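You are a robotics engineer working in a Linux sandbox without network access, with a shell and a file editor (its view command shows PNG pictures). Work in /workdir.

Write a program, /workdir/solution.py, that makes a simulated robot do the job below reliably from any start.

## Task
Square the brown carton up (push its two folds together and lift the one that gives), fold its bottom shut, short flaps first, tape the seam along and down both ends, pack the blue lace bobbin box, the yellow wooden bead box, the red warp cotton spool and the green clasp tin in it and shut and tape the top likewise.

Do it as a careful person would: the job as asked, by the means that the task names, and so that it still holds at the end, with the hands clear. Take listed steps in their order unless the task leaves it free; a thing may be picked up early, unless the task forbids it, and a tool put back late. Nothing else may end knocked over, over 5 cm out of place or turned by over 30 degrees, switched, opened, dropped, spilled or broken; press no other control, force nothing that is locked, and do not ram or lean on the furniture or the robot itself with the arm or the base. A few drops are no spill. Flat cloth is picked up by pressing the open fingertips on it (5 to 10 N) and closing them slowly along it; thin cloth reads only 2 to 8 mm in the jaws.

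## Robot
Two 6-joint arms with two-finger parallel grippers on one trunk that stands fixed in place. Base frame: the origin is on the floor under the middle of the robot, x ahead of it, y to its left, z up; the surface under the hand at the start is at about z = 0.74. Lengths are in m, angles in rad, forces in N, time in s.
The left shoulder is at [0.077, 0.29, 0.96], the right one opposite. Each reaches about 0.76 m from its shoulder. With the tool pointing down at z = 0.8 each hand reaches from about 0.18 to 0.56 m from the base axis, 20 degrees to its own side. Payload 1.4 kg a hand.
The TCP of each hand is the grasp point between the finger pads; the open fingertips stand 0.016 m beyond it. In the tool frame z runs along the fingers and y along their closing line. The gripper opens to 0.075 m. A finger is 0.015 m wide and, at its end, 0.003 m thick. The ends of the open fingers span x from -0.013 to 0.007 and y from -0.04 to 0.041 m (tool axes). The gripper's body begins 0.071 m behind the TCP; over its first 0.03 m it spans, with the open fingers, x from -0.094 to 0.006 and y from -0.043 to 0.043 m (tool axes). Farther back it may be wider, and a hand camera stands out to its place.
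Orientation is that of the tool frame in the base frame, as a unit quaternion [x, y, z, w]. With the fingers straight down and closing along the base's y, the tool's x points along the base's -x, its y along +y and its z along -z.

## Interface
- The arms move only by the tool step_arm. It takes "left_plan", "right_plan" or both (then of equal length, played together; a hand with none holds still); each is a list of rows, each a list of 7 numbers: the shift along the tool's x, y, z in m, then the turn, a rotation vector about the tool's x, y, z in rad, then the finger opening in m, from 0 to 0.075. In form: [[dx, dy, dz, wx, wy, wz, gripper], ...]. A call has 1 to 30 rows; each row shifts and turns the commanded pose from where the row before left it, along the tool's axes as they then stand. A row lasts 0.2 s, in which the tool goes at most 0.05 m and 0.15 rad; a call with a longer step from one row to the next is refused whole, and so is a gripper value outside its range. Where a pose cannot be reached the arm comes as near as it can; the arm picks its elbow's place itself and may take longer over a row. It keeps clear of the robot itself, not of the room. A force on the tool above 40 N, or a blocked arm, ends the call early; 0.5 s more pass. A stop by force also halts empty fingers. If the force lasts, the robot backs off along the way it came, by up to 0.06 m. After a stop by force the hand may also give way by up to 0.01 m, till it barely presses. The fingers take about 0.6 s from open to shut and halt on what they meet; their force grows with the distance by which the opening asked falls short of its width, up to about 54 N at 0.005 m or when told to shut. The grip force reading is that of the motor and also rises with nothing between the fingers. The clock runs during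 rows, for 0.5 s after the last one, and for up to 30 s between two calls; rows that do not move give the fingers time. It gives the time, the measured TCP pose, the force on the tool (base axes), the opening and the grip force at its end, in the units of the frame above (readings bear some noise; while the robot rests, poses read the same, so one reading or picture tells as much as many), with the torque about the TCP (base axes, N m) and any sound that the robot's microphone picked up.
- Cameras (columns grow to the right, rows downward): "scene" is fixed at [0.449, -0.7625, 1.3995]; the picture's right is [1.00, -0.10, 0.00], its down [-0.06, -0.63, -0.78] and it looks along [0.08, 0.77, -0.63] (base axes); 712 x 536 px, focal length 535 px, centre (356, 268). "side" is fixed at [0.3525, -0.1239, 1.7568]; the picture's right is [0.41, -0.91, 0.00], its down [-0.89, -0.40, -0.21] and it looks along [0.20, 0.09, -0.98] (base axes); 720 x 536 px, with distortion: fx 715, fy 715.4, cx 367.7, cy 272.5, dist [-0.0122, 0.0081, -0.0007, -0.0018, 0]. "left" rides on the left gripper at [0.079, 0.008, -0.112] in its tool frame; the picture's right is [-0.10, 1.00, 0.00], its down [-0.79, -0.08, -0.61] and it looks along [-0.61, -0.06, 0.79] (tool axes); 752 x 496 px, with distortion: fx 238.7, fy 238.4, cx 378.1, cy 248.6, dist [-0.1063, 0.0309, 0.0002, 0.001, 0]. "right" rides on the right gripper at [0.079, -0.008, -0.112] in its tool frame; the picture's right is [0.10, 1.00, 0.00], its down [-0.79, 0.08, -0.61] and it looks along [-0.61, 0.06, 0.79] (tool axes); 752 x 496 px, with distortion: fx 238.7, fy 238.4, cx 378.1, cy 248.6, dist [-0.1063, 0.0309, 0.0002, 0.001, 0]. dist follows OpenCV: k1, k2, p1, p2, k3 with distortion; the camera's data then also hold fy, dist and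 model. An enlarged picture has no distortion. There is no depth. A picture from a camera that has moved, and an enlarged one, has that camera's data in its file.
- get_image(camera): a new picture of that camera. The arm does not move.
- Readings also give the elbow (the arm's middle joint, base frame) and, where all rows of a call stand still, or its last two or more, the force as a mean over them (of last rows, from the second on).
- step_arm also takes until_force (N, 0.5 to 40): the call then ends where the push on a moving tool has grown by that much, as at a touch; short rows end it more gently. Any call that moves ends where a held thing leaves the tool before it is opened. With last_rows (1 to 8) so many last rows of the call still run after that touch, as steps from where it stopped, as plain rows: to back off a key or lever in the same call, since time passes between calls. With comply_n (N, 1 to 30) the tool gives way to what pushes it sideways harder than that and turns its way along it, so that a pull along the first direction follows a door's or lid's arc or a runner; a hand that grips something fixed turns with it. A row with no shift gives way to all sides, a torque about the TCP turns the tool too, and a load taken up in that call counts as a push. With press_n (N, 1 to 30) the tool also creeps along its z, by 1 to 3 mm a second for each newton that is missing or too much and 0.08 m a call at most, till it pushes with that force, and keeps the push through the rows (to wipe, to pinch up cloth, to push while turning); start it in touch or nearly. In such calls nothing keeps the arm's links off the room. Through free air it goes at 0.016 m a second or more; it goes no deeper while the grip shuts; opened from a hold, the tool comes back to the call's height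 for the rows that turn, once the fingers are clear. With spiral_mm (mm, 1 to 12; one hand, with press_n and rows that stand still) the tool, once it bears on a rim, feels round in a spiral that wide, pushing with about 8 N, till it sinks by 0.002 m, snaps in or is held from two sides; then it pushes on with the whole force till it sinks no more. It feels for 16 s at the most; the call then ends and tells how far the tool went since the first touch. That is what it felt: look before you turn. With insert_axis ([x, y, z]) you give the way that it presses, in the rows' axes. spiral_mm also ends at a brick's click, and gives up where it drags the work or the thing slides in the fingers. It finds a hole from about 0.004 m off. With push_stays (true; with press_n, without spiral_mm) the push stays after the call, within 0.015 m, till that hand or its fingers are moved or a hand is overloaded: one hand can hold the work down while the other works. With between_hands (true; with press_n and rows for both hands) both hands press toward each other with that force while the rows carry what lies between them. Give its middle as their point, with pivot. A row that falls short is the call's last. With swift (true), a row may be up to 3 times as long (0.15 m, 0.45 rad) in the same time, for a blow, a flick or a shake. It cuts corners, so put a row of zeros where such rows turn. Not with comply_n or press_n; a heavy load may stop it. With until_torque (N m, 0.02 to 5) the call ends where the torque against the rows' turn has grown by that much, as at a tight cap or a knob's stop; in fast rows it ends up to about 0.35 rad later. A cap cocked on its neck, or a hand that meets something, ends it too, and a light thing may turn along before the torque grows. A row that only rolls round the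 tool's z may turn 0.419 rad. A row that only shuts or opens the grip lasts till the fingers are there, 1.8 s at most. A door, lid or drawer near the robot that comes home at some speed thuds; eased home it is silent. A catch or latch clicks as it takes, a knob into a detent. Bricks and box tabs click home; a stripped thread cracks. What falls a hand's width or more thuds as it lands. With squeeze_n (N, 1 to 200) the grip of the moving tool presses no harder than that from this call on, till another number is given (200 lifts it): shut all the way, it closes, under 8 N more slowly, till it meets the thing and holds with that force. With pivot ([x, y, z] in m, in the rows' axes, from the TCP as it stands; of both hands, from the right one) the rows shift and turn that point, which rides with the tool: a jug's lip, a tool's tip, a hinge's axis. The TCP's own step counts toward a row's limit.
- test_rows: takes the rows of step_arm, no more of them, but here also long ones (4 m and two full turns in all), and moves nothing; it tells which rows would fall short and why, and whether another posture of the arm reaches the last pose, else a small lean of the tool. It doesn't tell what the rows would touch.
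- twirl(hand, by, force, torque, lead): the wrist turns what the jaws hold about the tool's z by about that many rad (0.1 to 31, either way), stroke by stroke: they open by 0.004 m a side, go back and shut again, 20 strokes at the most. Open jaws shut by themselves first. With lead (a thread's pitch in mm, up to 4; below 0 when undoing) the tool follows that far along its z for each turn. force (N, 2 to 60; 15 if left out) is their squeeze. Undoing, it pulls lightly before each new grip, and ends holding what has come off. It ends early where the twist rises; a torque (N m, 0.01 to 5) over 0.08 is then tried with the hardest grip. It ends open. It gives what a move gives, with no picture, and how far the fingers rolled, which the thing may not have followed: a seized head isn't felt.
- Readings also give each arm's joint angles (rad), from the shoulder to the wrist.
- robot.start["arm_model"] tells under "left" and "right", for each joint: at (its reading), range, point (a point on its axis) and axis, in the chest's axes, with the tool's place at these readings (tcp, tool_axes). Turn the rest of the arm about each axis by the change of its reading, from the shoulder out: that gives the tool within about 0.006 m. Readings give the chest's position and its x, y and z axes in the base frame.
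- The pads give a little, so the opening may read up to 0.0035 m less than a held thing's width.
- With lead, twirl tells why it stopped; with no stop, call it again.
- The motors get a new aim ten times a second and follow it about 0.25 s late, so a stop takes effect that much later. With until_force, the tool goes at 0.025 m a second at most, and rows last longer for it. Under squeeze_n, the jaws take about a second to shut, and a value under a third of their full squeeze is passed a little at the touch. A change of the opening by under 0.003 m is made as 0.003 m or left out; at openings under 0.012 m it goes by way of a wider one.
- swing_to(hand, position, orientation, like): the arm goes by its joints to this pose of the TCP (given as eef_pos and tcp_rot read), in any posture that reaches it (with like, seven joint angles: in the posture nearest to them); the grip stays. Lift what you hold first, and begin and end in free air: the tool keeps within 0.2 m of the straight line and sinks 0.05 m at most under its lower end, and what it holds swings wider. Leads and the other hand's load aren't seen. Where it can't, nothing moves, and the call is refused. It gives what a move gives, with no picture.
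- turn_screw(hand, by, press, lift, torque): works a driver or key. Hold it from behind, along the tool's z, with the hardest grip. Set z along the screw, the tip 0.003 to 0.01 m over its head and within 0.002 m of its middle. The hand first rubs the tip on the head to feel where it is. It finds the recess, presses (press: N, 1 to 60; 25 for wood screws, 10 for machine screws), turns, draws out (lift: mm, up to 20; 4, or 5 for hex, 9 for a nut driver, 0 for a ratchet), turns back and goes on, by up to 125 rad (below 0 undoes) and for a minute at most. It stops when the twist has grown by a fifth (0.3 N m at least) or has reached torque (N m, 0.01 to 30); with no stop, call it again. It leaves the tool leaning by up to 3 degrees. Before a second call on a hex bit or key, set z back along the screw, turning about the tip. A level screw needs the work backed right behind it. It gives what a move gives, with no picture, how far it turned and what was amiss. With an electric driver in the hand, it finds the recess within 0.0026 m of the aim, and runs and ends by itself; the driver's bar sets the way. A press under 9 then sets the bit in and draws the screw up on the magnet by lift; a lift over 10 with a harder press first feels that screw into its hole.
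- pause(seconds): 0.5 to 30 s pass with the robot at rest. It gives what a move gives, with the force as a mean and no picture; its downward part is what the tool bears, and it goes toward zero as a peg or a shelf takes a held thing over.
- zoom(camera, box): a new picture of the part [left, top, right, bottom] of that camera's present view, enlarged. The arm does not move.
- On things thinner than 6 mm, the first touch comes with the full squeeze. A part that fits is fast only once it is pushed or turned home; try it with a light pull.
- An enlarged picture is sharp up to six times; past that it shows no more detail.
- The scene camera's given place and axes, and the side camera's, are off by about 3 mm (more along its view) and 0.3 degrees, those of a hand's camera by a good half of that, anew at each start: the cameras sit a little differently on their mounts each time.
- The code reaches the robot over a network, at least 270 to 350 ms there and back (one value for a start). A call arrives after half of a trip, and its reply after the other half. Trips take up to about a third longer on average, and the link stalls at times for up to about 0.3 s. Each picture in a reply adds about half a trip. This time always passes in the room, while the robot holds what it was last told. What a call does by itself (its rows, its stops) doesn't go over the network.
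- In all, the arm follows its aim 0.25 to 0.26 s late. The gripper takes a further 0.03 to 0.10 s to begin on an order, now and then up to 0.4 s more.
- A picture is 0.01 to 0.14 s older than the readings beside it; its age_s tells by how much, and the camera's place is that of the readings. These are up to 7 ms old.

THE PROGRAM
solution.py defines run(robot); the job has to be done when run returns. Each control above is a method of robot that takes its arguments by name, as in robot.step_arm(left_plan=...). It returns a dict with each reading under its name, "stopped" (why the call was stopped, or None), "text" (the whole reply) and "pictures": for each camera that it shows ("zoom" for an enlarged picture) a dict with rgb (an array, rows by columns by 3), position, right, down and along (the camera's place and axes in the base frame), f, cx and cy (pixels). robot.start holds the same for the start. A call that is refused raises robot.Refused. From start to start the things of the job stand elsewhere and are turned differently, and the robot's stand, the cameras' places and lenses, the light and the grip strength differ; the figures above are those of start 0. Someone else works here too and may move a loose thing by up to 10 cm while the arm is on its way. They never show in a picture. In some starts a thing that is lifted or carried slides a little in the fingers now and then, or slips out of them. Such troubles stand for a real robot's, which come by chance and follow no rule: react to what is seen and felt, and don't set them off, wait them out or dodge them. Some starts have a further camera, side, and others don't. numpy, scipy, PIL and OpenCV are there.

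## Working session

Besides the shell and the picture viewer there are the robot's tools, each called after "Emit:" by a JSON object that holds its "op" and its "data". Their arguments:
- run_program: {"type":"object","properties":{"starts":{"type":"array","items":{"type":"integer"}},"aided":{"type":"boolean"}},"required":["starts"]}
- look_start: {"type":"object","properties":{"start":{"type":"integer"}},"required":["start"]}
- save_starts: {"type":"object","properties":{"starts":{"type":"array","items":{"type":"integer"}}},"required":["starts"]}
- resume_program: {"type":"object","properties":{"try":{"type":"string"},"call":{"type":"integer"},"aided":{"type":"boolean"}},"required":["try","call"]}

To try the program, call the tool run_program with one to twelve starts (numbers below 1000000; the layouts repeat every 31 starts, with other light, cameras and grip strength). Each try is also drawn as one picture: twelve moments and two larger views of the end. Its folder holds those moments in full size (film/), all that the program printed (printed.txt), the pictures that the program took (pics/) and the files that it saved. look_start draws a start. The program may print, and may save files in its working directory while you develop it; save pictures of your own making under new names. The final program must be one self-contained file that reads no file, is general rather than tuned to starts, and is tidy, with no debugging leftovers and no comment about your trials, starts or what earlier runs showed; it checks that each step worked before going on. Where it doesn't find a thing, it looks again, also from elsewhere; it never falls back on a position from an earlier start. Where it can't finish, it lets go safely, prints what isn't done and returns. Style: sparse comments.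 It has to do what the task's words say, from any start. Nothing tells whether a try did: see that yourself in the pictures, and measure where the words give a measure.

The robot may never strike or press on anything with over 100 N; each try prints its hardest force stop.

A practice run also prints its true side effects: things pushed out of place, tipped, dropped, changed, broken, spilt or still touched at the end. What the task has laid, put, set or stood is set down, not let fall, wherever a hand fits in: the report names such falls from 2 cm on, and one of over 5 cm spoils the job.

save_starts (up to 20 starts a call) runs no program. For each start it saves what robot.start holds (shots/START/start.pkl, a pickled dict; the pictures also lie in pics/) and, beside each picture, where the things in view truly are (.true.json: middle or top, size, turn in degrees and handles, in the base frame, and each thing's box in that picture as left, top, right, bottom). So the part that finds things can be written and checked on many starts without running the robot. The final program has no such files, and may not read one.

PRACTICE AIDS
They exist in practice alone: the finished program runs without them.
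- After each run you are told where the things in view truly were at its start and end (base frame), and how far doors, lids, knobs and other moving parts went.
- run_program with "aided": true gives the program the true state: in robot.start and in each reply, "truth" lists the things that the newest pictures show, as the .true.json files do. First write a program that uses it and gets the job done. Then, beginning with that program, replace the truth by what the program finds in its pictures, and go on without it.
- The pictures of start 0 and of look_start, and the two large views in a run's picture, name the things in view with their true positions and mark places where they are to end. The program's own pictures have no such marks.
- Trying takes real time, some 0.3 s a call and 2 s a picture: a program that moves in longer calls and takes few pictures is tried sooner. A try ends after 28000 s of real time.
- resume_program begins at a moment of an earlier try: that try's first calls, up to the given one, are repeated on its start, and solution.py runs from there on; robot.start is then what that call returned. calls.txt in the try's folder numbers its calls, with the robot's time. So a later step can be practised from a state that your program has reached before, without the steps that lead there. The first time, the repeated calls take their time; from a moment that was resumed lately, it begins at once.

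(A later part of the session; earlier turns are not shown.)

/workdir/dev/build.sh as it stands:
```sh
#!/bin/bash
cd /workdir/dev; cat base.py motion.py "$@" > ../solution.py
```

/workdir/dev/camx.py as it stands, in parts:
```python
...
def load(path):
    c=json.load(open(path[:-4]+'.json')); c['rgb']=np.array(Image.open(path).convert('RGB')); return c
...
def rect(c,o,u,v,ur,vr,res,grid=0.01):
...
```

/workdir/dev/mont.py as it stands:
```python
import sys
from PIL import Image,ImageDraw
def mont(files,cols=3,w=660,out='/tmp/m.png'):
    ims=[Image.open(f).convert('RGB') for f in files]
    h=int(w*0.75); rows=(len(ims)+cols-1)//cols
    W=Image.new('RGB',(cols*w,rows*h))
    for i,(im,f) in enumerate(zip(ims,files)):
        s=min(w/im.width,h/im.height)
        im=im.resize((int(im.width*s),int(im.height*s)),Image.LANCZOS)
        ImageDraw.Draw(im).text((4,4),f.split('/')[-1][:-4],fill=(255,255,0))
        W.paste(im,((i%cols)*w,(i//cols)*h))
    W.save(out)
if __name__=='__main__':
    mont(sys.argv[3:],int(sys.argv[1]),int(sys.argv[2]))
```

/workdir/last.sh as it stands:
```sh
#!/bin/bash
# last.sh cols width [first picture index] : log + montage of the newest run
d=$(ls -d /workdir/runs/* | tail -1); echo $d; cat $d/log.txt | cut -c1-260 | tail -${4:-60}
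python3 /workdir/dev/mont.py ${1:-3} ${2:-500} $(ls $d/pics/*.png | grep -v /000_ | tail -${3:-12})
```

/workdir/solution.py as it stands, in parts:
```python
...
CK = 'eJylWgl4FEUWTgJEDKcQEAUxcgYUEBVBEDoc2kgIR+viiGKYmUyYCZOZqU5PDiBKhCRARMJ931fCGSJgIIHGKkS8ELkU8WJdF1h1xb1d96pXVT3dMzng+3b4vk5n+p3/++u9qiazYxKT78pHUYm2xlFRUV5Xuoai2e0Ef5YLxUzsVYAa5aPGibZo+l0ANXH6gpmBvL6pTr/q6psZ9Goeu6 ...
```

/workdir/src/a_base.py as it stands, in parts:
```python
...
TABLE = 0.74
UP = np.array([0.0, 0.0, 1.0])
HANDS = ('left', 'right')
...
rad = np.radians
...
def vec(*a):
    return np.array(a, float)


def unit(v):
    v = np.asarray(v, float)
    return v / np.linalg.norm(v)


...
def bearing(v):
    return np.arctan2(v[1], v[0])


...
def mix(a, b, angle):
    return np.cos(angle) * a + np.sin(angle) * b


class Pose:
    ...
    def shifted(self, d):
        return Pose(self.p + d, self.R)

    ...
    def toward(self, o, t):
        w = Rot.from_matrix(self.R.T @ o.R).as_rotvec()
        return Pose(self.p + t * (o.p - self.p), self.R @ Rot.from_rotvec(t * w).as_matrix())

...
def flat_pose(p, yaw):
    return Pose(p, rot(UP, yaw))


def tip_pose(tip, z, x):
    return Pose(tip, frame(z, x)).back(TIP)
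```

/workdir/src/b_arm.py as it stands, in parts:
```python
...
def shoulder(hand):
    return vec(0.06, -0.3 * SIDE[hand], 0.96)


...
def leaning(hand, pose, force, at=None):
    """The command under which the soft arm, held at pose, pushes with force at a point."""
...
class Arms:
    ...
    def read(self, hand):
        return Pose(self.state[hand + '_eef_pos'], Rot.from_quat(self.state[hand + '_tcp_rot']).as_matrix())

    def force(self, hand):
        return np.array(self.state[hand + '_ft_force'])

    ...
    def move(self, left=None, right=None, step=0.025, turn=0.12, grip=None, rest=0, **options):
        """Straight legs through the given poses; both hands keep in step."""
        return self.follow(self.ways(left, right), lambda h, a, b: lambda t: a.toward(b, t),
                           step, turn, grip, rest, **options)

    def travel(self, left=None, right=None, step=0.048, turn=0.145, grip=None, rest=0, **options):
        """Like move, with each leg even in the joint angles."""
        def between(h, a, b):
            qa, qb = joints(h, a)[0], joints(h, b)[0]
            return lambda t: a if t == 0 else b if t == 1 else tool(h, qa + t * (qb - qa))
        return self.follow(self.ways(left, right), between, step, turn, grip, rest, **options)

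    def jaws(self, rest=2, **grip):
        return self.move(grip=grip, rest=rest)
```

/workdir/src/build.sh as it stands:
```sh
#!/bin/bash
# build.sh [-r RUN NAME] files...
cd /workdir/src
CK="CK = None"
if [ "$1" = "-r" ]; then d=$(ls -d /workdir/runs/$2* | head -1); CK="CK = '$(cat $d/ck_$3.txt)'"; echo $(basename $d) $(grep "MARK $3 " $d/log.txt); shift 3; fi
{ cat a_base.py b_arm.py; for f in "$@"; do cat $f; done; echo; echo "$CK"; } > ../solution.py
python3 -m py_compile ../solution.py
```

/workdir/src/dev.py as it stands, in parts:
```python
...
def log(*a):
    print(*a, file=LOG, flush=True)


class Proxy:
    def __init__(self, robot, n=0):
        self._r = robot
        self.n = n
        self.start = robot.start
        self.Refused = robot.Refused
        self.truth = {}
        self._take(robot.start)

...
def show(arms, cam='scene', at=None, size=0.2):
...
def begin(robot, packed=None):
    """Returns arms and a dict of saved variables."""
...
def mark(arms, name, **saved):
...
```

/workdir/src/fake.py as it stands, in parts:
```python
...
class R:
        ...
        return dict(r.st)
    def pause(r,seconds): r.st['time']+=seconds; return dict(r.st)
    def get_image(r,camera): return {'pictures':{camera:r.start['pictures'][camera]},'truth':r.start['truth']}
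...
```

Emit:
{"op": "resume_program", "data": {"try": "015_start17", "call": 17}}

```text
start 17: the program crashed; ended at 39 s after 4 calls; force stops 0; side effects: tape gun is still touched; picture: runs/017_start17/film.png
truly, at the start (base frame, m): brown carton middle [0.387, -0.157, 0.741], turned -65.0 degrees; blue lace bobbin box middle [0.375, 0.101, 0.754], turned 76.0 degrees; brown carton inside top [0.346, -0.176, 0.813], turned -65.0 degrees; yellow wooden bead box middle [0.484, 0.027, 0.758], turned -54.0 degrees; red warp cotton spool middle [0.619, -0.105, 0.761], turned -52.0 degrees; green clasp tin middle [0.545, 0.135, 0.757], turned 13.0 degrees; brown carton front bottom flap middle [0.309, -0.193, 0.741], turned to 0.0 degrees (shut 90.0, open 0.0); brown carton left bottom flap middle [0.3, -0.164, 0.747], turned to 0.0 degrees (shut 90.0, open 0.0); brown carton back bottom flap middle [0.369, -0.32, 0.75], turned to 0.0 degrees (shut 90.0, open 0.0); brown carton left wall middle [0.374, -0.129, 0.747], turned to 2.0 degrees (shut 90.0, open 0.0); brown carton back wall middle [0.446, -0.283, 0.75], turned to 178.0 degrees (shut 90.0, open 0.0); brown carton right bottom flap middle [0.385, -0.345, 0.744], turned to -0.0 degrees (shut 90.0, open 0.0); brown carton left top flap middle [0.448, -0.095, 0.747], turned to 0.0 degrees (shut 90.0, open 0.0); brown carton front top flap middle [0.464, -0.12, 0.741], turned to 0.0 degrees (shut 90.0, open 0.0); brown carton back top flap middle [0.523, -0.247, 0.75], turned to 0.0 degrees (shut 90.0, open 0.0); red tape gun middle [0.465, -0.5, 0.769], turned 16.0 degrees
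truly, at the end (base frame, m): brown carton middle [0.387, -0.157, 0.745], turned -65.0 degrees; blue lace bobbin box middle [0.375, 0.101, 0.754], turned 76.0 degrees; brown carton inside top [0.347, -0.178, 0.816], turned -65.0 degrees; yellow wooden bead box middle [0.484, 0.027, 0.758], turned -54.0 degrees; red warp cotton spool middle [0.619, -0.105, 0.761], turned -52.0 degrees; green clasp tin middle [0.545, 0.135, 0.757], turned 13.0 degrees; red tape gun middle [0.449, -0.298, 0.911], turned -48.0 degrees; brown carton back wall middle [0.446, -0.284, 0.748], turned to 178.0 degrees (shut 90.0, open 0.0); brown carton right wall middle [0.459, -0.311, 0.741], turned to 2.0 degrees (shut 90.0, open 0.0); brown carton back bottom flap middle [0.369, -0.32, 0.748], turned to 0.0 degrees (shut 90.0, open 0.0); brown carton back top flap middle [0.524, -0.247, 0.748], turned to 0.0 degrees (shut 90.0, open 0.0); door lever middle [0.139, 0.472, 1.021], turned to -0.0 degrees (shut 0.0, open 40.0); brown carton right bottom flap middle [0.385, -0.345, 0.741], turned to 0.0 degrees (shut 90.0, open 0.0); brown carton right top flap middle [0.533, -0.276, 0.741], turned to 0.0 degrees (shut 90.0, open 0.0); brown carton left wall middle [0.374, -0.13, 0.752], turned to 2.0 degrees (shut 90.0, open 0.0); brown carton front bottom flap middle [0.309, -0.193, 0.745], turned to 0.0 degrees (shut 90.0, open 0.0)
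truly, parts that move: brown carton front bottom flap turns from 90 (shut) to 0 (open) degrees: 0 at the start, 0 to 0 on the way, 0 at the end; brown carton left bottom flap turns from 90 (shut) to 0 (open) degrees: 0 at the start, 0 to 0 on the way, 0 at the end; brown carton back bottom flap turns from 90 (shut) to 0 (open) degrees: 0 at the start, 0 to 0 on the way, 0 at the end; brown carton left wall turns from 90 (shut) to 0 (open) degrees: 2 at the start, 2 to 2 on the way, 2 at the end; brown carton back wall turns from 90 (shut) to 0 (open) degrees: 178 at the start, 178 to 178 on the way, 178 at the end; brown carton right bottom flap turns from 90 (shut) to 0 (open) degrees: -0 at the start, -0 to -0 on the way, 0 at the end; brown carton left top flap turns from 90 (shut) to 0 (open) degrees: 0 at the start, 0 to 0 on the way, 0 at the end; brown carton front top flap turns from 90 (shut) to 0 (open) degrees: 0 at the start, 0 to 0 on the way, -0 at the end
Traceback (most recent call last):
  File "solution.py", line 386, in run
    z(0)
    ~^^^
  File "solution.py", line 382, in <lambda>
    z = lambda s: show(A, at=c + s * T + 0.03 * UP, size=0.12)
                  ~~~~^^^^^^^^^^^^^^^^^^^^^^^^^^^^^^^^^^^^^^^^
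  File "solution.py", line 318, in show
    log(f'   PIC{r.n}', ' '.join(f"{short(n)}={t['now']:.0f}" for n, t in sorted(th.items()) if 'now' in t and 'carton' in n),
                                                                                 ^^^^^^^^
AttributeError: 'function' object has no attribute 'items'
```

```bash
cd /workdir; ./last.sh 3 500 6 60
```

```text
/workdir/runs/017_start17
#18 t33 r [463 -307 974] e[-8 1 -18|1 5 -1] F[-1 -0 -1] o21.8 
#19 t36 r [464 -306 945] e[20 -0 36|-1 -9 1] F[-1 1 12] o21.8 
#20 t39 r [446 -269 945] e[25 -6 39|-3 -11 0] F[1 -2 8] o21.8 
```

View /tmp/m.png

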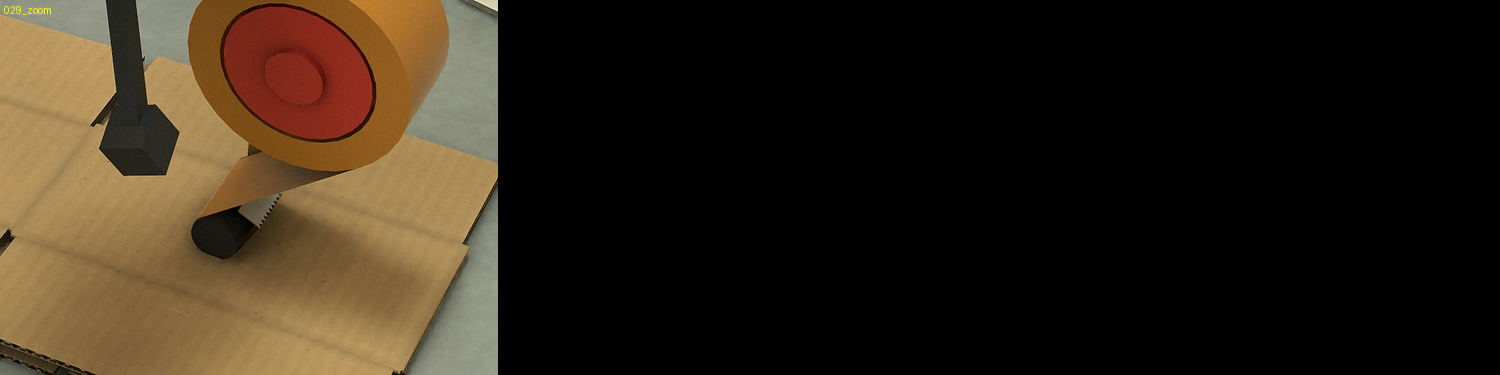

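```bash
cd /workdir/src; sed -i 's/        self.truth = {}$/        self.truth = {}; self.now = {}/' dev.py; ./build.sh -r 015 air dev.py x_gun2.py
```

```text
015_start17 == MARK air call 17
```

Emit:
{"op": "resume_program", "data": {"try": "015_start17", "call": 17}}

```text
start 17: the program ran to its end; ended at 73 s after 22 calls; force stops 0; side effects: tape gun is still touched; picture: runs/018_start17/film.png
truly, at the start (base frame, m): brown carton middle [0.387, -0.157, 0.741], turned -65.0 degrees; blue lace bobbin box middle [0.375, 0.101, 0.754], turned 76.0 degrees; brown carton inside top [0.346, -0.176, 0.813], turned -65.0 degrees; yellow wooden bead box middle [0.484, 0.027, 0.758], turned -54.0 degrees; red warp cotton spool middle [0.619, -0.105, 0.761], turned -52.0 degrees; green clasp tin middle [0.545, 0.135, 0.757], turned 13.0 degrees; brown carton front bottom flap middle [0.309, -0.193, 0.741], turned to 0.0 degrees (shut 90.0, open 0.0); brown carton left bottom flap middle [0.3, -0.164, 0.747], turned to 0.0 degrees (shut 90.0, open 0.0); brown carton back bottom flap middle [0.369, -0.32, 0.75], turned to 0.0 degrees (shut 90.0, open 0.0); brown carton left wall middle [0.374, -0.129, 0.747], turned to 2.0 degrees (shut 90.0, open 0.0); brown carton back wall middle [0.446, -0.283, 0.75], turned to 178.0 degrees (shut 90.0, open 0.0); brown carton right bottom flap middle [0.385, -0.345, 0.744], turned to -0.0 degrees (shut 90.0, open 0.0); brown carton left top flap middle [0.448, -0.095, 0.747], turned to 0.0 degrees (shut 90.0, open 0.0); brown carton front top flap middle [0.464, -0.12, 0.741], turned to 0.0 degrees (shut 90.0, open 0.0); brown carton back top flap middle [0.523, -0.247, 0.75], turned to 0.0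 degrees (shut 90.0, open 0.0); red tape gun middle [0.465, -0.5, 0.769], turned 16.0 degrees
truly, at the end (base frame, m): brown carton middle [0.387, -0.157, 0.741], turned -65.0 degrees; blue lace bobbin box middle [0.375, 0.101, 0.754], turned 76.0 degrees; brown carton inside top [0.346, -0.175, 0.813], turned -65.0 degrees; yellow wooden bead box middle [0.484, 0.027, 0.758], turned -54.0 degrees; red warp cotton spool middle [0.619, -0.105, 0.761], turned -52.0 degrees; green clasp tin middle [0.545, 0.135, 0.757], turned 13.0 degrees; red tape gun middle [0.408, -0.214, 0.941], turned -60.0 degrees; door lever middle [0.139, 0.472, 1.021], turned to -0.0 degrees (shut 0.0, open 40.0); brown carton left wall middle [0.374, -0.129, 0.747], turned to 2.0 degrees (shut 90.0, open 0.0); brown carton left bottom flap middle [0.3, -0.164, 0.747], turned to 0.0 degrees (shut 90.0, open 0.0); brown carton left top flap middle [0.448, -0.094, 0.747], turned to 0.0 degrees (shut 90.0, open 0.0); brown carton front bottom flap middle [0.309, -0.193, 0.742], turned to 0.1 degrees (shut 90.0, open 0.0); brown carton front top flap middle [0.464, -0.12, 0.742], turned to 0.0 degrees (shut 90.0, open 0.0); brown carton back wall middle [0.446, -0.283, 0.75], turned to 178.0 degrees (shut 90.0, open 0.0); brown carton back bottom flap middle [0.369, -0.319, 0.75], turned to 0.0 degrees (shut 90.0, open 0.0); brown carton back top flap middle [0.523, -0.247, 0.75], turned to 0.0 degrees (shut 90.0, open 0.0)
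truly, parts that move: brown carton front bottom flap turns from 90 (shut) to 0 (open) degrees: 0 at the start, 0 to 0.1 on the way, 0.1 at the end; brown carton left bottom flap turns from 90 (shut) to 0 (open) degrees: 0 at the start, 0 to 0 on the way, 0 at the end; brown carton back bottom flap turns from 90 (shut) to 0 (open) degrees: 0 at the start, 0 to 0 on the way, 0 at the end; brown carton left wall turns from 90 (shut) to 0 (open) degrees: 2 at the start, 2 to 2 on the way, 2 at the end; brown carton back wall turns from 90 (shut) to 0 (open) degrees: 178 at the start, 178 to 178 on the way, 178 at the end; brown carton right bottom flap turns from 90 (shut) to 0 (open) degrees: -0 at the start, -0 to -0 on the way, 0 at the end; brown carton left top flap turns from 90 (shut) to 0 (open) degrees: 0 at the start, 0 to 0 on the way, 0 at the end; brown carton front top flap turns from 90 (shut) to 0 (open) degrees: 0 at the start, 0 to 0 on the way, 0 at the end
```

```bash
cd /workdir; ./last.sh 3 500 6 60
```

```text
/workdir/runs/018_start17
#18 t33 r [463 -307 974] e[-8 1 -18|1 5 -1] F[-1 -0 -1] o21.8 
#19 t36 r [464 -306 945] e[20 -0 36|-1 -9 1] F[-1 1 12] o21.8 
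#20 t39 r [446 -269 945] e[25 -6 39|-3 -11 0] F[1 -2 8] o21.8 
   PIC21 
#22 t41 r [444 -262 985] e[-7 -0 -17|1 5 -1] F[-1 -0 -8] o21.8 
#23 t44 r [500 -381 913] e[1 -3 -6|-1 0 -1] F[-0 -1 -1] o21.8 
#24 t46 r [504 -383 877] e[-3 7 6|5 3 0] F[0 -1 8] o21.8 
   PIC25 
#26 t49 r [489 -348 878] e[-0 6 6|5 2 0] F[3 -2 6] o21.8 
   PIC27 
#28 t51 r [484 -344 912] e[1 -2 -8|-1 1 -1] F[2 -1 -6] o21.8 
#29 t54 r [413 -191 982] e[-5 -0 -17|0 4 0] F[3 1 -6] o21.8 
#30 t57 r [412 -191 943] e[8 6 17|3 -3 0] F[2 1 3] o21.8 
#31 t60 r [388 -138 942] e[9 6 18|3 -3 -0] F[0 -3 4] o21.8 
   PIC32 
#33 t62 r [386 -138 983] e[-6 -3 -17|-2 4 0] F[-1 -2 -7] o21.8 
#34 t64 r [400 -167 939] e[-4 1 -16|0 4 0] F[1 -2 0] o21.8 
#35 t67 r [402 -167 909] e[8 -1 23|-3 -6 -0] F[-1 -1 8] o21.8 
#36 t70 r [382 -125 907] e[7 -5 17|-6 -4 -0] F[2 -1 8] o21.8 
   PIC37 
#38 t72 r [403 -176 972] e[-6 -1 -19|-1 4 -0] F[-0 -1 -4] o21.8 
   PIC39 
```

View /tmp/m.png

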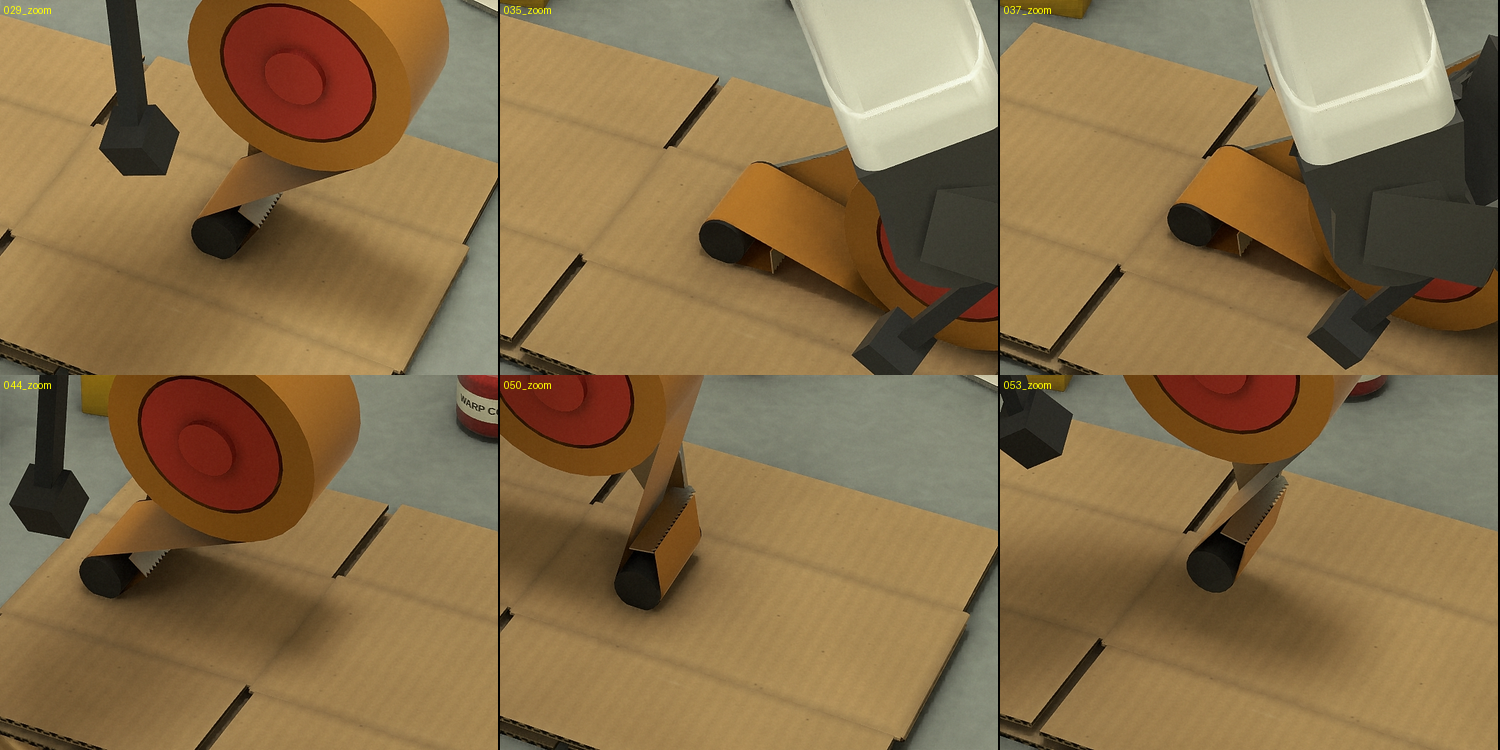

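```bash
cd /workdir/dev; python3 - <<'E'
from camx import *
tiles=[]
for s in range(31):
    c=load(f'/workdir/shots/{s}/pics/000_side.png')
    im=rect(c,[0,0,0.74],[0,-1,0],[1,0,0],(-0.5,0.75),(0.15,0.9),0.004,grid=0)
    im=np.clip(im*(110/np.median(im[40:150,60:250])),0,255).astype(np.uint8)
    P=lambda x,y:(int((-y+0.5)/0.004),int((0.9-x)/0.004))
    cv2.rectangle(im,P(0.35,0.05),P(0.59,-0.29),(0,255,0),1)
    cv2.line(im,P(0.15,0),P(0.2,0),(255,0,0),1)
    cv2.putText(im,str(s),(2,14),0,0.5,(255,255,0),1)
    tiles.append(im)
while len(tiles)%6: tiles.append(tiles[0]*0)
Image.fromarray(np.vstack([np.hstack(tiles[i:i+6]) for i in range(0,len(tiles),6)])).save('/tmp/m.png')
E
```

```text
(no output)
```

View /tmp/m.png

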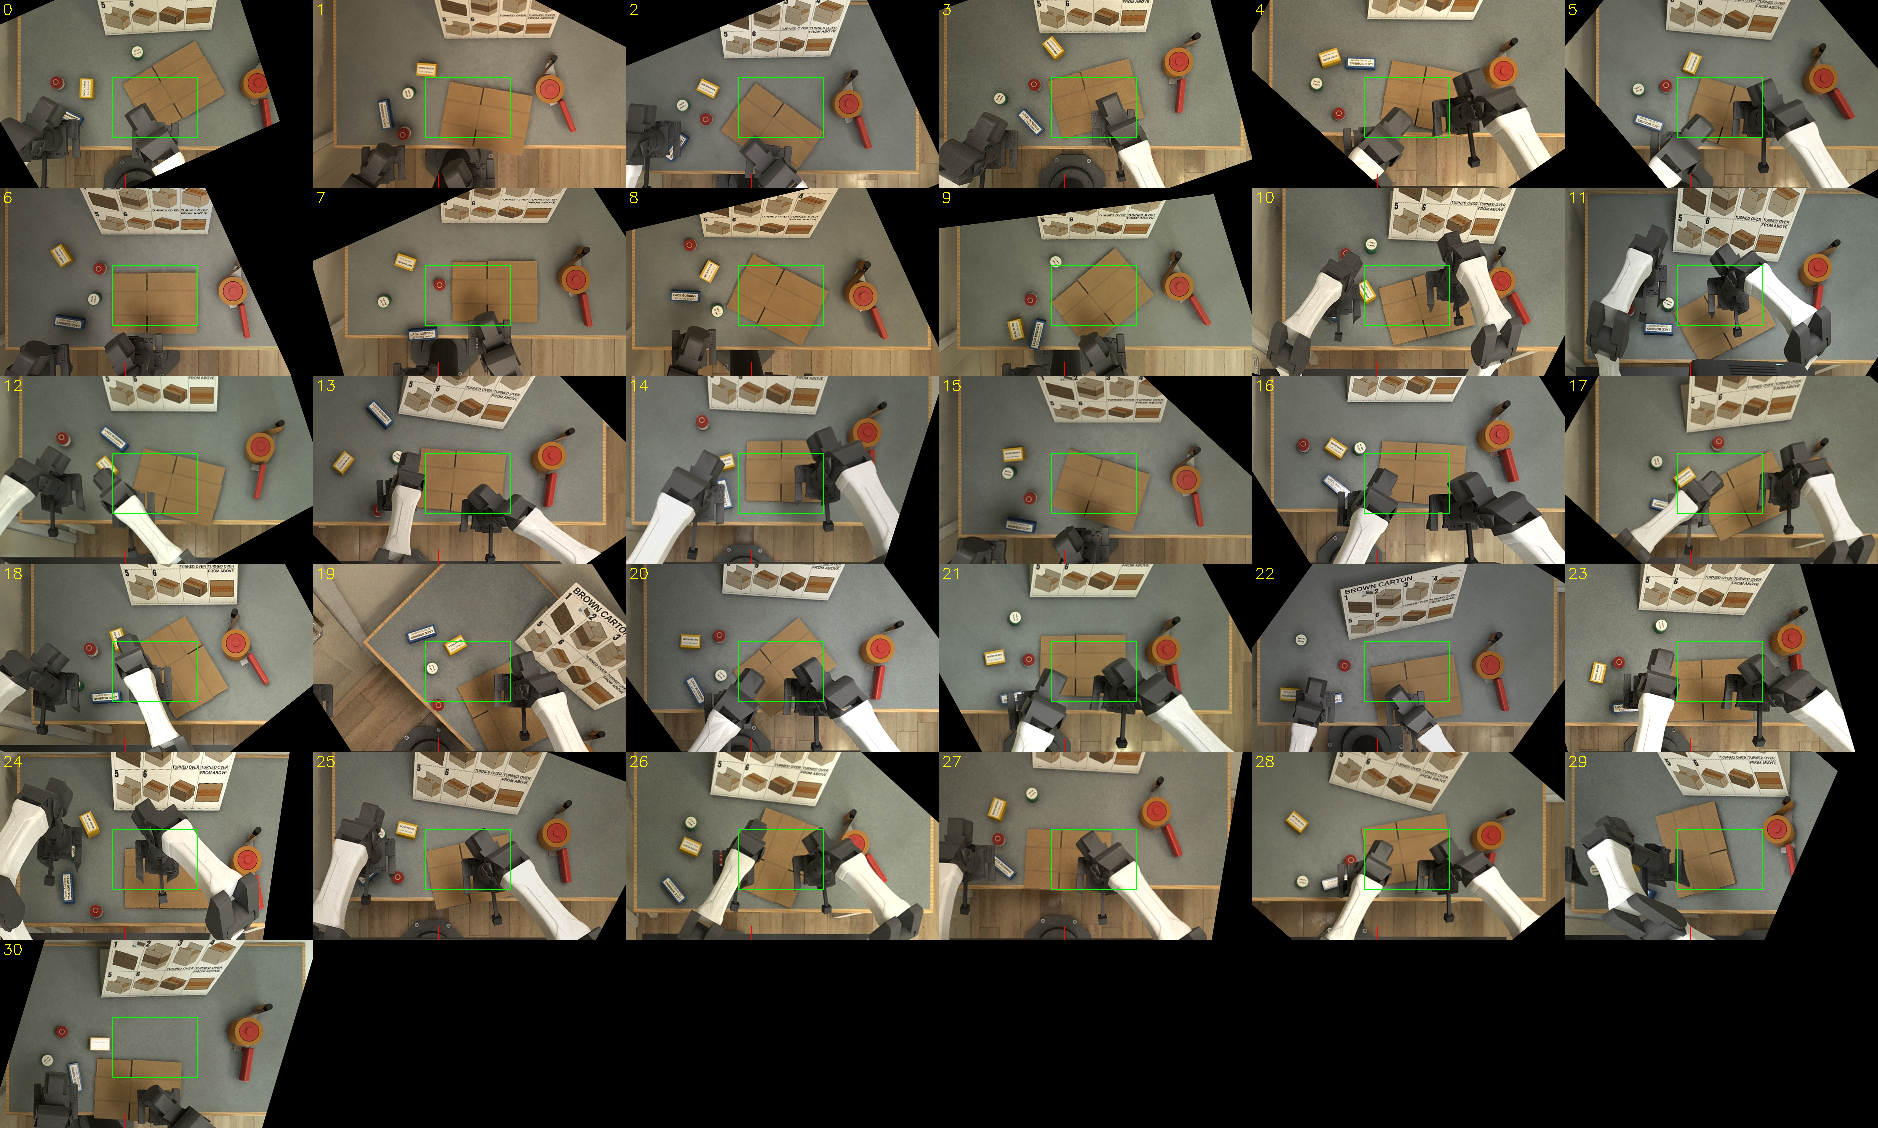

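```bash
cd /workdir/src; cat > x_sq.py <<'E'
def flat_truth(A):
    t = A.robot.truth['brown carton back wall']
    v = -unit(vec(*t['axis'][:2], 0)); u = np.cross(v, UP)
    return flat_pose(vec(*t['centre'][:2], TABLE) - 0.07 * u, bearing(v))


def drag(A, F, G):
    spots = {'left': vec(-0.02, 0.1, 0.009), 'right': vec(-0.02, -0.1, 0.010)}
    def pose(h, P, dz=0):
        out = unit((P(spots[h]) - shoulder(h)) * (1, 1, 0))
        return tip_pose(P(spots[h]) + dz * UP, mix(-UP, out, rad(15)), -out)
    A.travel(*[pose(h, F, 0.06) for h in HANDS], grip={'left': 0, 'right': 0})
    A.move(*[pose(h, F, 0.006) for h in HANDS])
    A.move(*[[pose(h, F)] * 4 + [pose(h, F.toward(G, k / 6)) for k in range(1, 7)] for h in HANDS], step=0.015, press_n=7)
    for h in HANDS:
        A.cmd[h] = A.read(h)
    A.move(*[A.cmd[h].shifted(0.06 * UP) for h in HANDS])


def square(A, F):
    v = F.R[:, 0]; u = np.cross(v, UP)
    o = F.p - 0.07 * u
    dz = {'left': 0, 'right': 0}
    def blocker(shift, push=0, lift=0, tilt=32):
        P = tip_pose(o + (shift - 0.103) * u + (lift + dz['left']) * UP, mix(-UP, u, rad(tilt)), -v)
        return leaning('left', P, push * u)
    def lifter(angle, shift, lean, force, depth=0.012, lift=0):
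        C = o + (0.1 + shift) * u + (0.006 + lift + dz['right']) * UP + 0.14 * mix(u, UP, rad(angle))
        z = mix(mix(-UP, u, rad(lean)), v, rad(18))
        n = mix(u, UP, rad(lean))
        P = tip_pose(C + depth * z + (0.004 + 0.25 * depth) * n, z, -v)
        return leaning('right', P, -force[0] * u - force[1] * UP)
    start = lambda gap, lift, f=0: lifter(2, gap, -8, (f, 0), lift=lift)
    A.travel(blocker(-0.012, lift=0.06), start(0.012, 0.06))
    A.move(blocker(-0.012, lift=0.01), start(0.012, 0.01))
    A.move(blocker(-0.012, lift=-0.008), start(0.012, -0.008), step=0.008, rest=1)
    dz['left'] = A.read('left').p[2] - blocker(0).p[2]
    dz['right'] = A.read('right').p[2] - start(0, 0).p[2]
    log('dz', dz)
    A.move([blocker(-0.012, lift=0.002), blocker(0, 4, 0.002)], [start(0.012, 0.002), start(0, 0.002, 4)], step=0.008)
    show(A, at=F.p, size=0.3)
    mark(A, 'touch', F=F, dz=dz)
    plan = [(2, 10), (8, 14), (16, 14), (26, 12), (36, 8), (45, 6)]
    A.move([blocker(0, min(f, 8), 0.002) for a, f in plan], [lifter(a, 0, -8, (f, 0)) for a, f in plan], step=0.012)
    show(A, at=F.p, size=0.3)
    plan = [(55, 0.03, -5, 5, 0), (65, 0.06, 0, 4, 0), (75, 0.08, 10, 4, 0), (85, 0.1, 22, 4, 2), (95, 0.1, 33, 4, 6), (105, 0.1, 35, 3, 8)]
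    A.move([blocker(s, f, 0.004, 42) for a, s, l, f, d in plan], [lifter(a, s, l, (f, d)) for a, s, l, f, d in plan], step=0.015)
    show(A, at=F.p, size=0.3)
    A.move([blocker(0.06, 0, 0.02, 42), blocker(-0.02, 0, 0.2, 20)], step=0.04)
    show(A, at=F.p, size=0.3)
    mark(A, 'held', F=F, dz=dz)
    A.move(right=[lifter(a, 0.1, 35, (2, 7)) for a in (115, 125, 135, 145)], step=0.015)
    show(A, at=F.p, size=0.3)
    A.move(right=[lifter(a, 0.1, 35, (1, 6), 0.008) for a in (155, 165, 172)], step=0.015, rest=3)
    show(A, at=F.p, size=0.3)
    A.move(right=[lifter(a, 0.1, 35, (1, 2), 0.008) for a in (160, 145, 130, 115, 100, 90)] + [lifter(85, 0.12, 20, (0, 0), lift=0.06)], step=0.015)
    show(A, at=F.p, size=0.3)
    mark(A, 'square', F=F)


def run(robot):
    A, S = begin(robot, CK)
    show(A)
    F = flat_truth(A)
    G = flat_pose((0.47, -0.11, TABLE), 0)
    drag(A, F, G)
    show(A)
    F = flat_truth(A)
    log(F.p, np.degrees(F.yaw))
    square(A, F)
E
./build.sh dev.py x_sq.py; python3 fake.py 27
```

```text
== MARK touch call 12
== MARK held call 19
   !!MARGIN right -8.5 row 3 [ 40.  78.  14.  97. 124.  42.]
   !!MARGIN right -5.6 row 1 [ 44.  84.  14.  94. 124.  46.]
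   !!MARGIN right -10.3 row 8 [ 41.  78.  14.  98. 126.  42.]
== MARK square call 26
#26 t38 r [456 -181 943] e[0 0 0|-0 -0 -0] F[-1 -0 0] o0.0 ['']
```

Emit:
{"op": "run_program", "data": {"starts": [27], "aided": true}}

```text
start 27: the program ran to its end; ended at 43 s after 26 calls; force stops 1, the hardest at 40 N; side effects: none; picture: runs/019_start27/film.png
truly, at the start (base frame, m): blue lace bobbin box middle [0.439, 0.243, 0.754], turned -130.0 degrees; brown carton inside top [0.425, 0.058, 0.813], turned -93.0 degrees; yellow wooden bead box middle [0.662, 0.261, 0.758], turned -20.0 degrees; red warp cotton spool middle [0.544, 0.256, 0.761], turned 105.0 degrees; green clasp tin middle [0.721, 0.126, 0.757], turned -51.0 degrees; brown carton back bottom flap middle [0.376, -0.08, 0.75], turned to 0.0 degrees (shut 90.0, open 0.0); brown carton right bottom flap middle [0.378, -0.11, 0.744], turned to -0.0 degrees (shut 90.0, open 0.0); brown carton back wall middle [0.462, -0.084, 0.75], turned to 178.0 degrees (shut 90.0, open 0.0); brown carton right wall middle [0.46, -0.115, 0.744], turned to 2.0 degrees (shut 90.0, open 0.0); brown carton front bottom flap middle [0.384, 0.06, 0.741], turned to 0.0 degrees (shut 90.0, open 0.0); brown carton left bottom flap middle [0.389, 0.09, 0.747], turned to 0.0 degrees (shut 90.0, open 0.0); brown carton back top flap middle [0.547, -0.089, 0.75], turned to 0.0 degrees (shut 90.0, open 0.0); brown carton left wall middle [0.471, 0.085, 0.747], turned to 2.0 degrees (shut 90.0, open 0.0); brown carton right top flap middle [0.542, -0.119, 0.744], turned to -0.0 degrees (shut 90.0, open 0.0); brown carton front top flap middle [0.554, 0.051, 0.741], turned to 0.0 degrees (shut 90.0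, open 0.0); brown carton left top flap middle [0.553, 0.081, 0.747], turned to 0.0 degrees (shut 90.0, open 0.0)
truly, at the end (base frame, m): blue lace bobbin box middle [0.439, 0.243, 0.754], turned -130.0 degrees; brown carton inside top [0.433, -0.057, 0.813], turned -89.0 degrees; yellow wooden bead box middle [0.662, 0.261, 0.758], turned -20.0 degrees; red warp cotton spool middle [0.544, 0.256, 0.761], turned 105.0 degrees; green clasp tin middle [0.721, 0.126, 0.757], turned -51.0 degrees; brown carton right wall middle [0.479, -0.227, 0.744], turned to 2.0 degrees (shut 90.0, open 0.0); brown carton back wall middle [0.479, -0.196, 0.75], turned to 178.0 degrees (shut 90.0, open 0.0); brown carton right bottom flap middle [0.397, -0.227, 0.744], turned to 0.1 degrees (shut 90.0, open 0.0); brown carton back bottom flap middle [0.393, -0.197, 0.75], turned to 0.3 degrees (shut 90.0, open 0.0); brown carton right top flap middle [0.561, -0.226, 0.744], turned to 0.0 degrees (shut 90.0, open 0.0); brown carton back top flap middle [0.564, -0.195, 0.75], turned to 0.3 degrees (shut 90.0, open 0.0); brown carton left wall middle [0.477, -0.026, 0.747], turned to 2.0 degrees (shut 90.0, open 0.0); brown carton left bottom flap middle [0.395, -0.027, 0.747], turned to 0.1 degrees (shut 90.0, open 0.0); brown carton left top flap middle [0.559, -0.025, 0.747], turned to 0.1 degrees (shut 90.0, open 0.0); red tape gun middle [0.614, -0.372, 0.769], turned 22.0 degrees; brown carton front bottom flap middle [0.392, -0.057, 0.742], turned to 0.1 degrees (shut 90.0, open 0.0)
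truly, parts that move: brown carton back bottom flap turns from 90 (shut) to 0 (open) degrees: 0 at the start, 0 to 0.3 on the way, 0.3 at the end; brown carton right bottom flap turns from 90 (shut) to 0 (open) degrees: -0 at the start, -0 to 0.1 on the way, 0.1 at the end; brown carton back wall turns from 90 (shut) to 0 (open) degrees: 178 at the start, 178 to 178 on the way, 178 at the end; brown carton right wall turns from 90 (shut) to 0 (open) degrees: 2 at the start, 2 to 2 on the way, 2 at the end; brown carton front bottom flap turns from 90 (shut) to 0 (open) degrees: 0 at the start, 0 to 0.1 on the way, 0.1 at the end; brown carton left bottom flap turns from 90 (shut) to 0 (open) degrees: 0 at the start, 0 to 0.1 on the way, 0.1 at the end; brown carton back top flap turns from 90 (shut) to 0 (open) degrees: 0 at the start, 0 to 0.3 on the way, 0.3 at the end; brown carton left wall turns from 90 (shut) to 0 (open) degrees: 2 at the start, 2 to 2 on the way, 2 at the end
```

```bash
cd /workdir; ./last.sh 4 450 8 60
```

```text
/workdir/runs/019_start27
   PIC1 bb=0 bt=0 bw=178 fb=0 ft=0 lb=0 lt=0 lw=2 rb=-0 rt=-0 rw=2
#2 t2 l [446 87 824] e[-1 -2 -1|-0 0 0] F[-5 2 0] o0.0 
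#2 t2 r [436 -115 828] e[-1 0 2|-0 0 -0] F[1 0 2] o0.0 
#3 t4 l [448 88 772] e[1 -1 1|-0 0 0] F[-1 -0 1] o0.0 
#3 t4 r [436 -116 773] e[-1 -1 1|-0 -0 -0] F[-1 -1 3] o0.0 
#4 t8 l [450 4 768] e[3 11 4|3 -1 -0] F[-4 6 6] o0.0 
#4 t8 r [450 -197 767] e[4 14 1|4 -1 0] F[0 4 10] o0.0 
#5 t10 l [449 -4 822] e[-1 -8 -6|-2 1 0] F[-3 3 -1] o0.0 
#5 t10 r [445 -206 819] e[-5 -9 -7|-4 1 -0] F[0 -0 -3] o0.0 
   PIC6 bb=0 bt=0 bw=178 fb=0 ft=-0 lb=0 lt=0 lw=2 rb=0 rt=0 rw=2
[ 0.473 -0.084  0.74 ] 0.0
#7 t12 l [471 101 805] e[-2 -9 -9|-2 0 -0] F[-0 0 0] o0.0 
#7 t12 r [467 -285 814] e[-5 -12 0|-4 1 -0] F[3 1 -0] o0.0 
#8 t14 l [471 100 757] e[-2 -10 -7|-2 0 -0] F[-4 0 2] o0.0 
#8 t14 r [468 -289 765] e[-3 -15 1|-4 1 -1] F[-1 0 1] o0.0 
#9 t15 l [470 98 748] e[-3 -11 3|-4 2 0] F[-3 9 14] o0.0 
#9 t15 r [467 -288 756] e[-5 -15 10|-3 1 -0] F[-3 -2 26] o0.0 
dz {'left': np.float64(-0.00536876953850296), 'right': np.float64(0.0022210785697476254)}
#10 t17 l [470 78 750] e[-2 -10 -6|-2 1 -0] F[-6 3 5] o0.0 
#10 t17 r [468 -281 759] e[-3 -32 -1|-9 1 -1] F[1 -6 9] o0.0 
   PIC11 bb=0 bt=0 bw=178 fb=0 ft=0 lb=0 lt=0 lw=2 rb=0 rt=0 rw=2
#12 t19 r [468 -281 759] e[-3 -32 -1|-9 1 -1] F[2 -8 8] o0.0 
== MARK touch call 12
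#13 t22 l [469 82 750] e[-4 -2 -9|-1 2 0] F[-4 8 6] o0.0 
#13 t22 r [470 -247 844] e[-1 -46 -9|-14 0 -0] F[2 -14 2] o0.0 
   PIC14 bb=0 bt=0 bw=178 fb=0 ft=0 lb=0 lt=0 lw=2 rb=0 rt=0 rw=2
#15 t24 l [469 79 749] e[-4 84 -6|4 2 1] F[-2 1 1] o0.0 ['stopped in row 4 (left hand): the force on the tool passed its limit at 40 N (the readings are from after the ']
#15 t24 r [469 -251 858] e[-1 -88 -18|26 -0 1] F[0 0 1] o0.0 
   PIC16 bb=0 bt=0 bw=178 fb=0 ft=0 lb=0 lt=0 lw=2 rb=0 rt=-0 rw=2
#17 t27 l [474 114 948] e[1 -0 -2|-1 0 0] F[-6 1 -2] o0.0 
   PIC18 bb=0 bt=0 bw=178 fb=0 ft=0 lb=0 lw=2 rb=0 rt=0 rw=2 pe gun[0.614, -0.372, 0.769] 22.0 0
#19 t29 r [469 -249 857] e[-0 2 -0|1 0 0] F[0 -0 1] o0.0 
== MARK held call 19
#20 t33 r [469 -84 826] e[-0 5 4|1 -0 -0] F[-6 -5 -0] o0.0 
   PIC21 bb=0 bt=0 bw=178 fb=0 ft=0 lb=0 lt=0 lw=2 rb=0 rt=0 rw=2
#22 t36 r [469 -62 770] e[1 4 3|1 -0 0] F[4 4 2] o0.0 
   PIC23 bb=0 bt=0 bw=178 fb=0 ft=0 lb=0 lt=0 lw=2 rb=0 rt=0 rw=2
#24 t42 r [472 -250 951] e[0 1 -3|1 -0 -0] F[1 1 -2] o0.0 
   PIC25 bb=0 bt=0 bw=178 fb=0 lb=0 lt=0 lw=2 rb=0 rt=0 rw=2 pe gun[0.614, -0.372, 0.769] 22.0 0
#26 t43 r [472 -250 951] e[0 1 -3|1 -0 -0] F[0 0 -2] o0.0 
== MARK square call 26
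```

View /tmp/m.png

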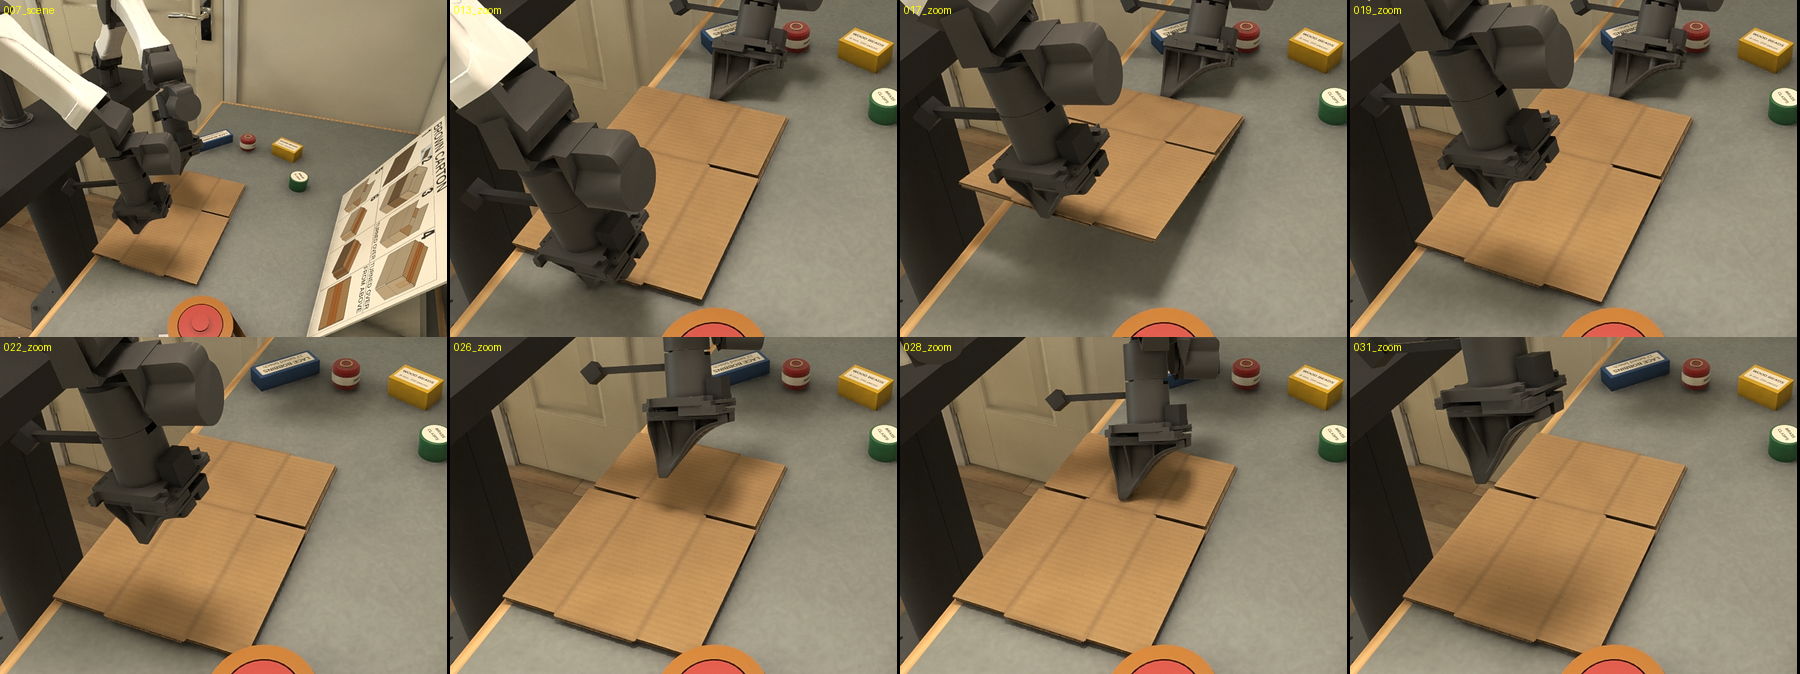

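```bash
cd /workdir/src; python3 - <<'E'
s=open('b_arm.py').read()
s=s.replace('''    def jaws(self''','''    def reset(self, hand):
        """In free air: makes the robot's commanded pose a known one again."""
        pose = self.read(hand)
        self.state = self.robot.swing_to(hand=hand, position=pose.p.tolist(),
                                         orientation=Rot.from_matrix(pose.R).as_quat().tolist(),
                                         like=list(self.state[hand + '_joint angles']))
        self.cmd[hand] = pose

    def jaws(self''')
open('b_arm.py','w').write(s)
s=open('fake.py').read()
s=s.replace("    def pause(","    def swing_to(r,**k): return dict(r.st)\n    def pause(")
open('fake.py','w').write(s)
E
cat > x_sq.py <<'E'
def flat_truth(A):
    t = A.robot.truth['brown carton back wall']
    v = -unit(vec(*t['axis'][:2], 0)); u = np.cross(v, UP)
    return flat_pose(vec(*t['centre'][:2], TABLE) - 0.07 * u, bearing(v))


def drag(A, F, G):
    spots = {'left': vec(-0.02, 0.1, 0.009), 'right': vec(-0.02, -0.1, 0.010)}
    def pose(h, P, dz=0, pull=0):
        out = unit((P(spots[h]) - shoulder(h)) * (1, 1, 0))
        return leaning(h, tip_pose(P(spots[h]) + dz * UP, mix(-UP, out, rad(15)), -out), pull * unit(G(spots[h]) - F(spots[h])))
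    A.travel(*[pose(h, F, 0.06) for h in HANDS], grip={'left': 0, 'right': 0})
    A.move(*[pose(h, F, 0.002) for h in HANDS])
    A.move(*[[pose(h, F)] * 6 + [pose(h, F.toward(G, k / 6), 0, 4) for k in range(0, 7)] + [pose(h, G)] for h in HANDS], step=0.015, press_n=7)
    A.move(*[pose(h, G, 0.06) for h in HANDS])
    for h in HANDS:
        A.reset(h)


def square(A, F, dz=None):
    v = F.R[:, 0]; u = np.cross(v, UP)
    o = F.p - 0.07 * u
    def blocker(shift, push=0, lift=0, tilt=27, down=0):
        P = tip_pose(o + (shift - 0.103) * u + (lift + dz['left']) * UP, mix(mix(-UP, u, rad(tilt)), v, rad(10)), -v)
        return leaning('left', P, push * u - down * UP)
    def lifter(angle, shift, lean, force, depth=0.012, lift=0):
        C = o + (0.1 + shift) * u + (0.006 + lift + dz['right']) * UP + 0.14 * mix(u, UP, rad(angle))
        z = mix(mix(-UP, u, rad(lean)), v, rad(18))
        n = mix(u, UP, rad(lean))
        P = tip_pose(C + depth * z + (0.004 + 0.25 * depth) * n, z, -v)
        return leaning('right', P, -force[0] * u - force[1] * UP)
    start = lambda gap, lift, f=0: lifter(2, gap, 0, (f, 0), lift=lift)
    if dz is None:
        dz = {'left': 0, 'right': 0}
        A.travel(blocker(-0.012, lift=0.06), start(0.012, 0.06))
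        A.move(blocker(-0.012, lift=0.01), start(0.012, 0.01))
        A.move(blocker(-0.012, lift=-0.008), start(0.012, -0.008), step=0.008, rest=1)
        dz['left'] = A.read('left').p[2] - blocker(0).p[2]
        dz['right'] = A.read('right').p[2] - start(0, 0).p[2]
        log('dz', dz)
        A.move([blocker(-0.012, lift=0.003), blocker(0, 3, 0.001)], [start(0.012, 0.004), start(0, 0.003, 3)], step=0.008)
        show(A, at=F.p, size=0.3)
        mark(A, 'touch', F=F, dz=dz)
    A.move([blocker(0, 6, down=3), blocker(0, 18, down=3)], [start(0, 0.003, 6), start(0, 0.004, 18)], step=0.015)
    show(A, at=F.p, size=0.3)
    plan = [(8, 18), (16, 15), (26, 11), (36, 8), (45, 6)]
    A.move([blocker(0, f, down=3) for a, f in plan], [lifter(a, 0, 0, (f, 0)) for a, f in plan], step=0.012)
    show(A, at=F.p, size=0.3)
    plan = [(55, 0, 5, 0), (65, 0, 4, 0), (75, 8, 4, 0), (85, 20, 4, 2), (95, 30, 4, 6), (105, 33, 3, 8)]
    A.move([blocker(0, f, 0.002, 42) for a, l, f, d in plan], [lifter(a, 0, l, (f, d)) for a, l, f, d in plan], step=0.015)
    show(A, at=F.p, size=0.3)
    A.move([blocker(-0.04, 0, 0.02, 42), blocker(-0.12, 0, 0.2, 20)], step=0.04)
    show(A, at=F.p, size=0.3)
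    mark(A, 'held', F=F, dz=dz)
    A.move(right=[lifter(a, 0, 33, (2, 7)) for a in (115, 125, 135, 145)], step=0.015)
    show(A, at=F.p, size=0.3)
    A.move(right=[lifter(a, 0, 20, (1, 6), 0.008) for a in (155, 165, 172)], step=0.015, rest=3)
    show(A, at=F.p, size=0.3)
    A.move(right=[lifter(a, 0, 20, (1, 2), 0.008) for a in (160, 145, 130, 115, 100, 90)] + [lifter(85, 0.02, 20, (0, 0), lift=0.06)], step=0.015)
    show(A, at=F.p, size=0.3)
    mark(A, 'square', F=F)


def run(robot):
    A, S = begin(robot, CK)
    if S:
        return square(A, S['F'], S['dz'])
    show(A)
    F = flat_truth(A)
    G = flat_pose((0.47, -0.15, TABLE), 0)
    drag(A, F, G)
    A.robot.get_image(camera='side')
    F = flat_truth(A)
    log(F.p, np.degrees(F.yaw))
    square(A, F)
E
./build.sh dev.py x_sq.py; python3 fake.py 27
```

```text
== MARK touch call 14
   !!MARGIN right -10.3 row 12 [ 44.  77.  14.  98. 121.  47.]
   !!MARGIN right -10.3 row 0 [ 44.  77.  14.  98. 121.  47.]
== MARK held call 23
   !!MARGIN right -10.8 row 0 [ 45.  78.  14.  99. 122.  48.]
   !!MARGIN right -4.6 row 0 [ 49.  83.  14.  93. 119.  51.]
   !!MARGIN right -5.1 row 13 [ 40.  72.  14.  93. 116.  40.]
   !!MARGIN right -0.6 row 0 [ 35.  55.  34.  89. 117.  34.]
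== MARK square call 30
#30 t40 r [461 -81 943] e[0 0 0|-0 -0 0] F[-1 -0 0] o0.0 ['']
```

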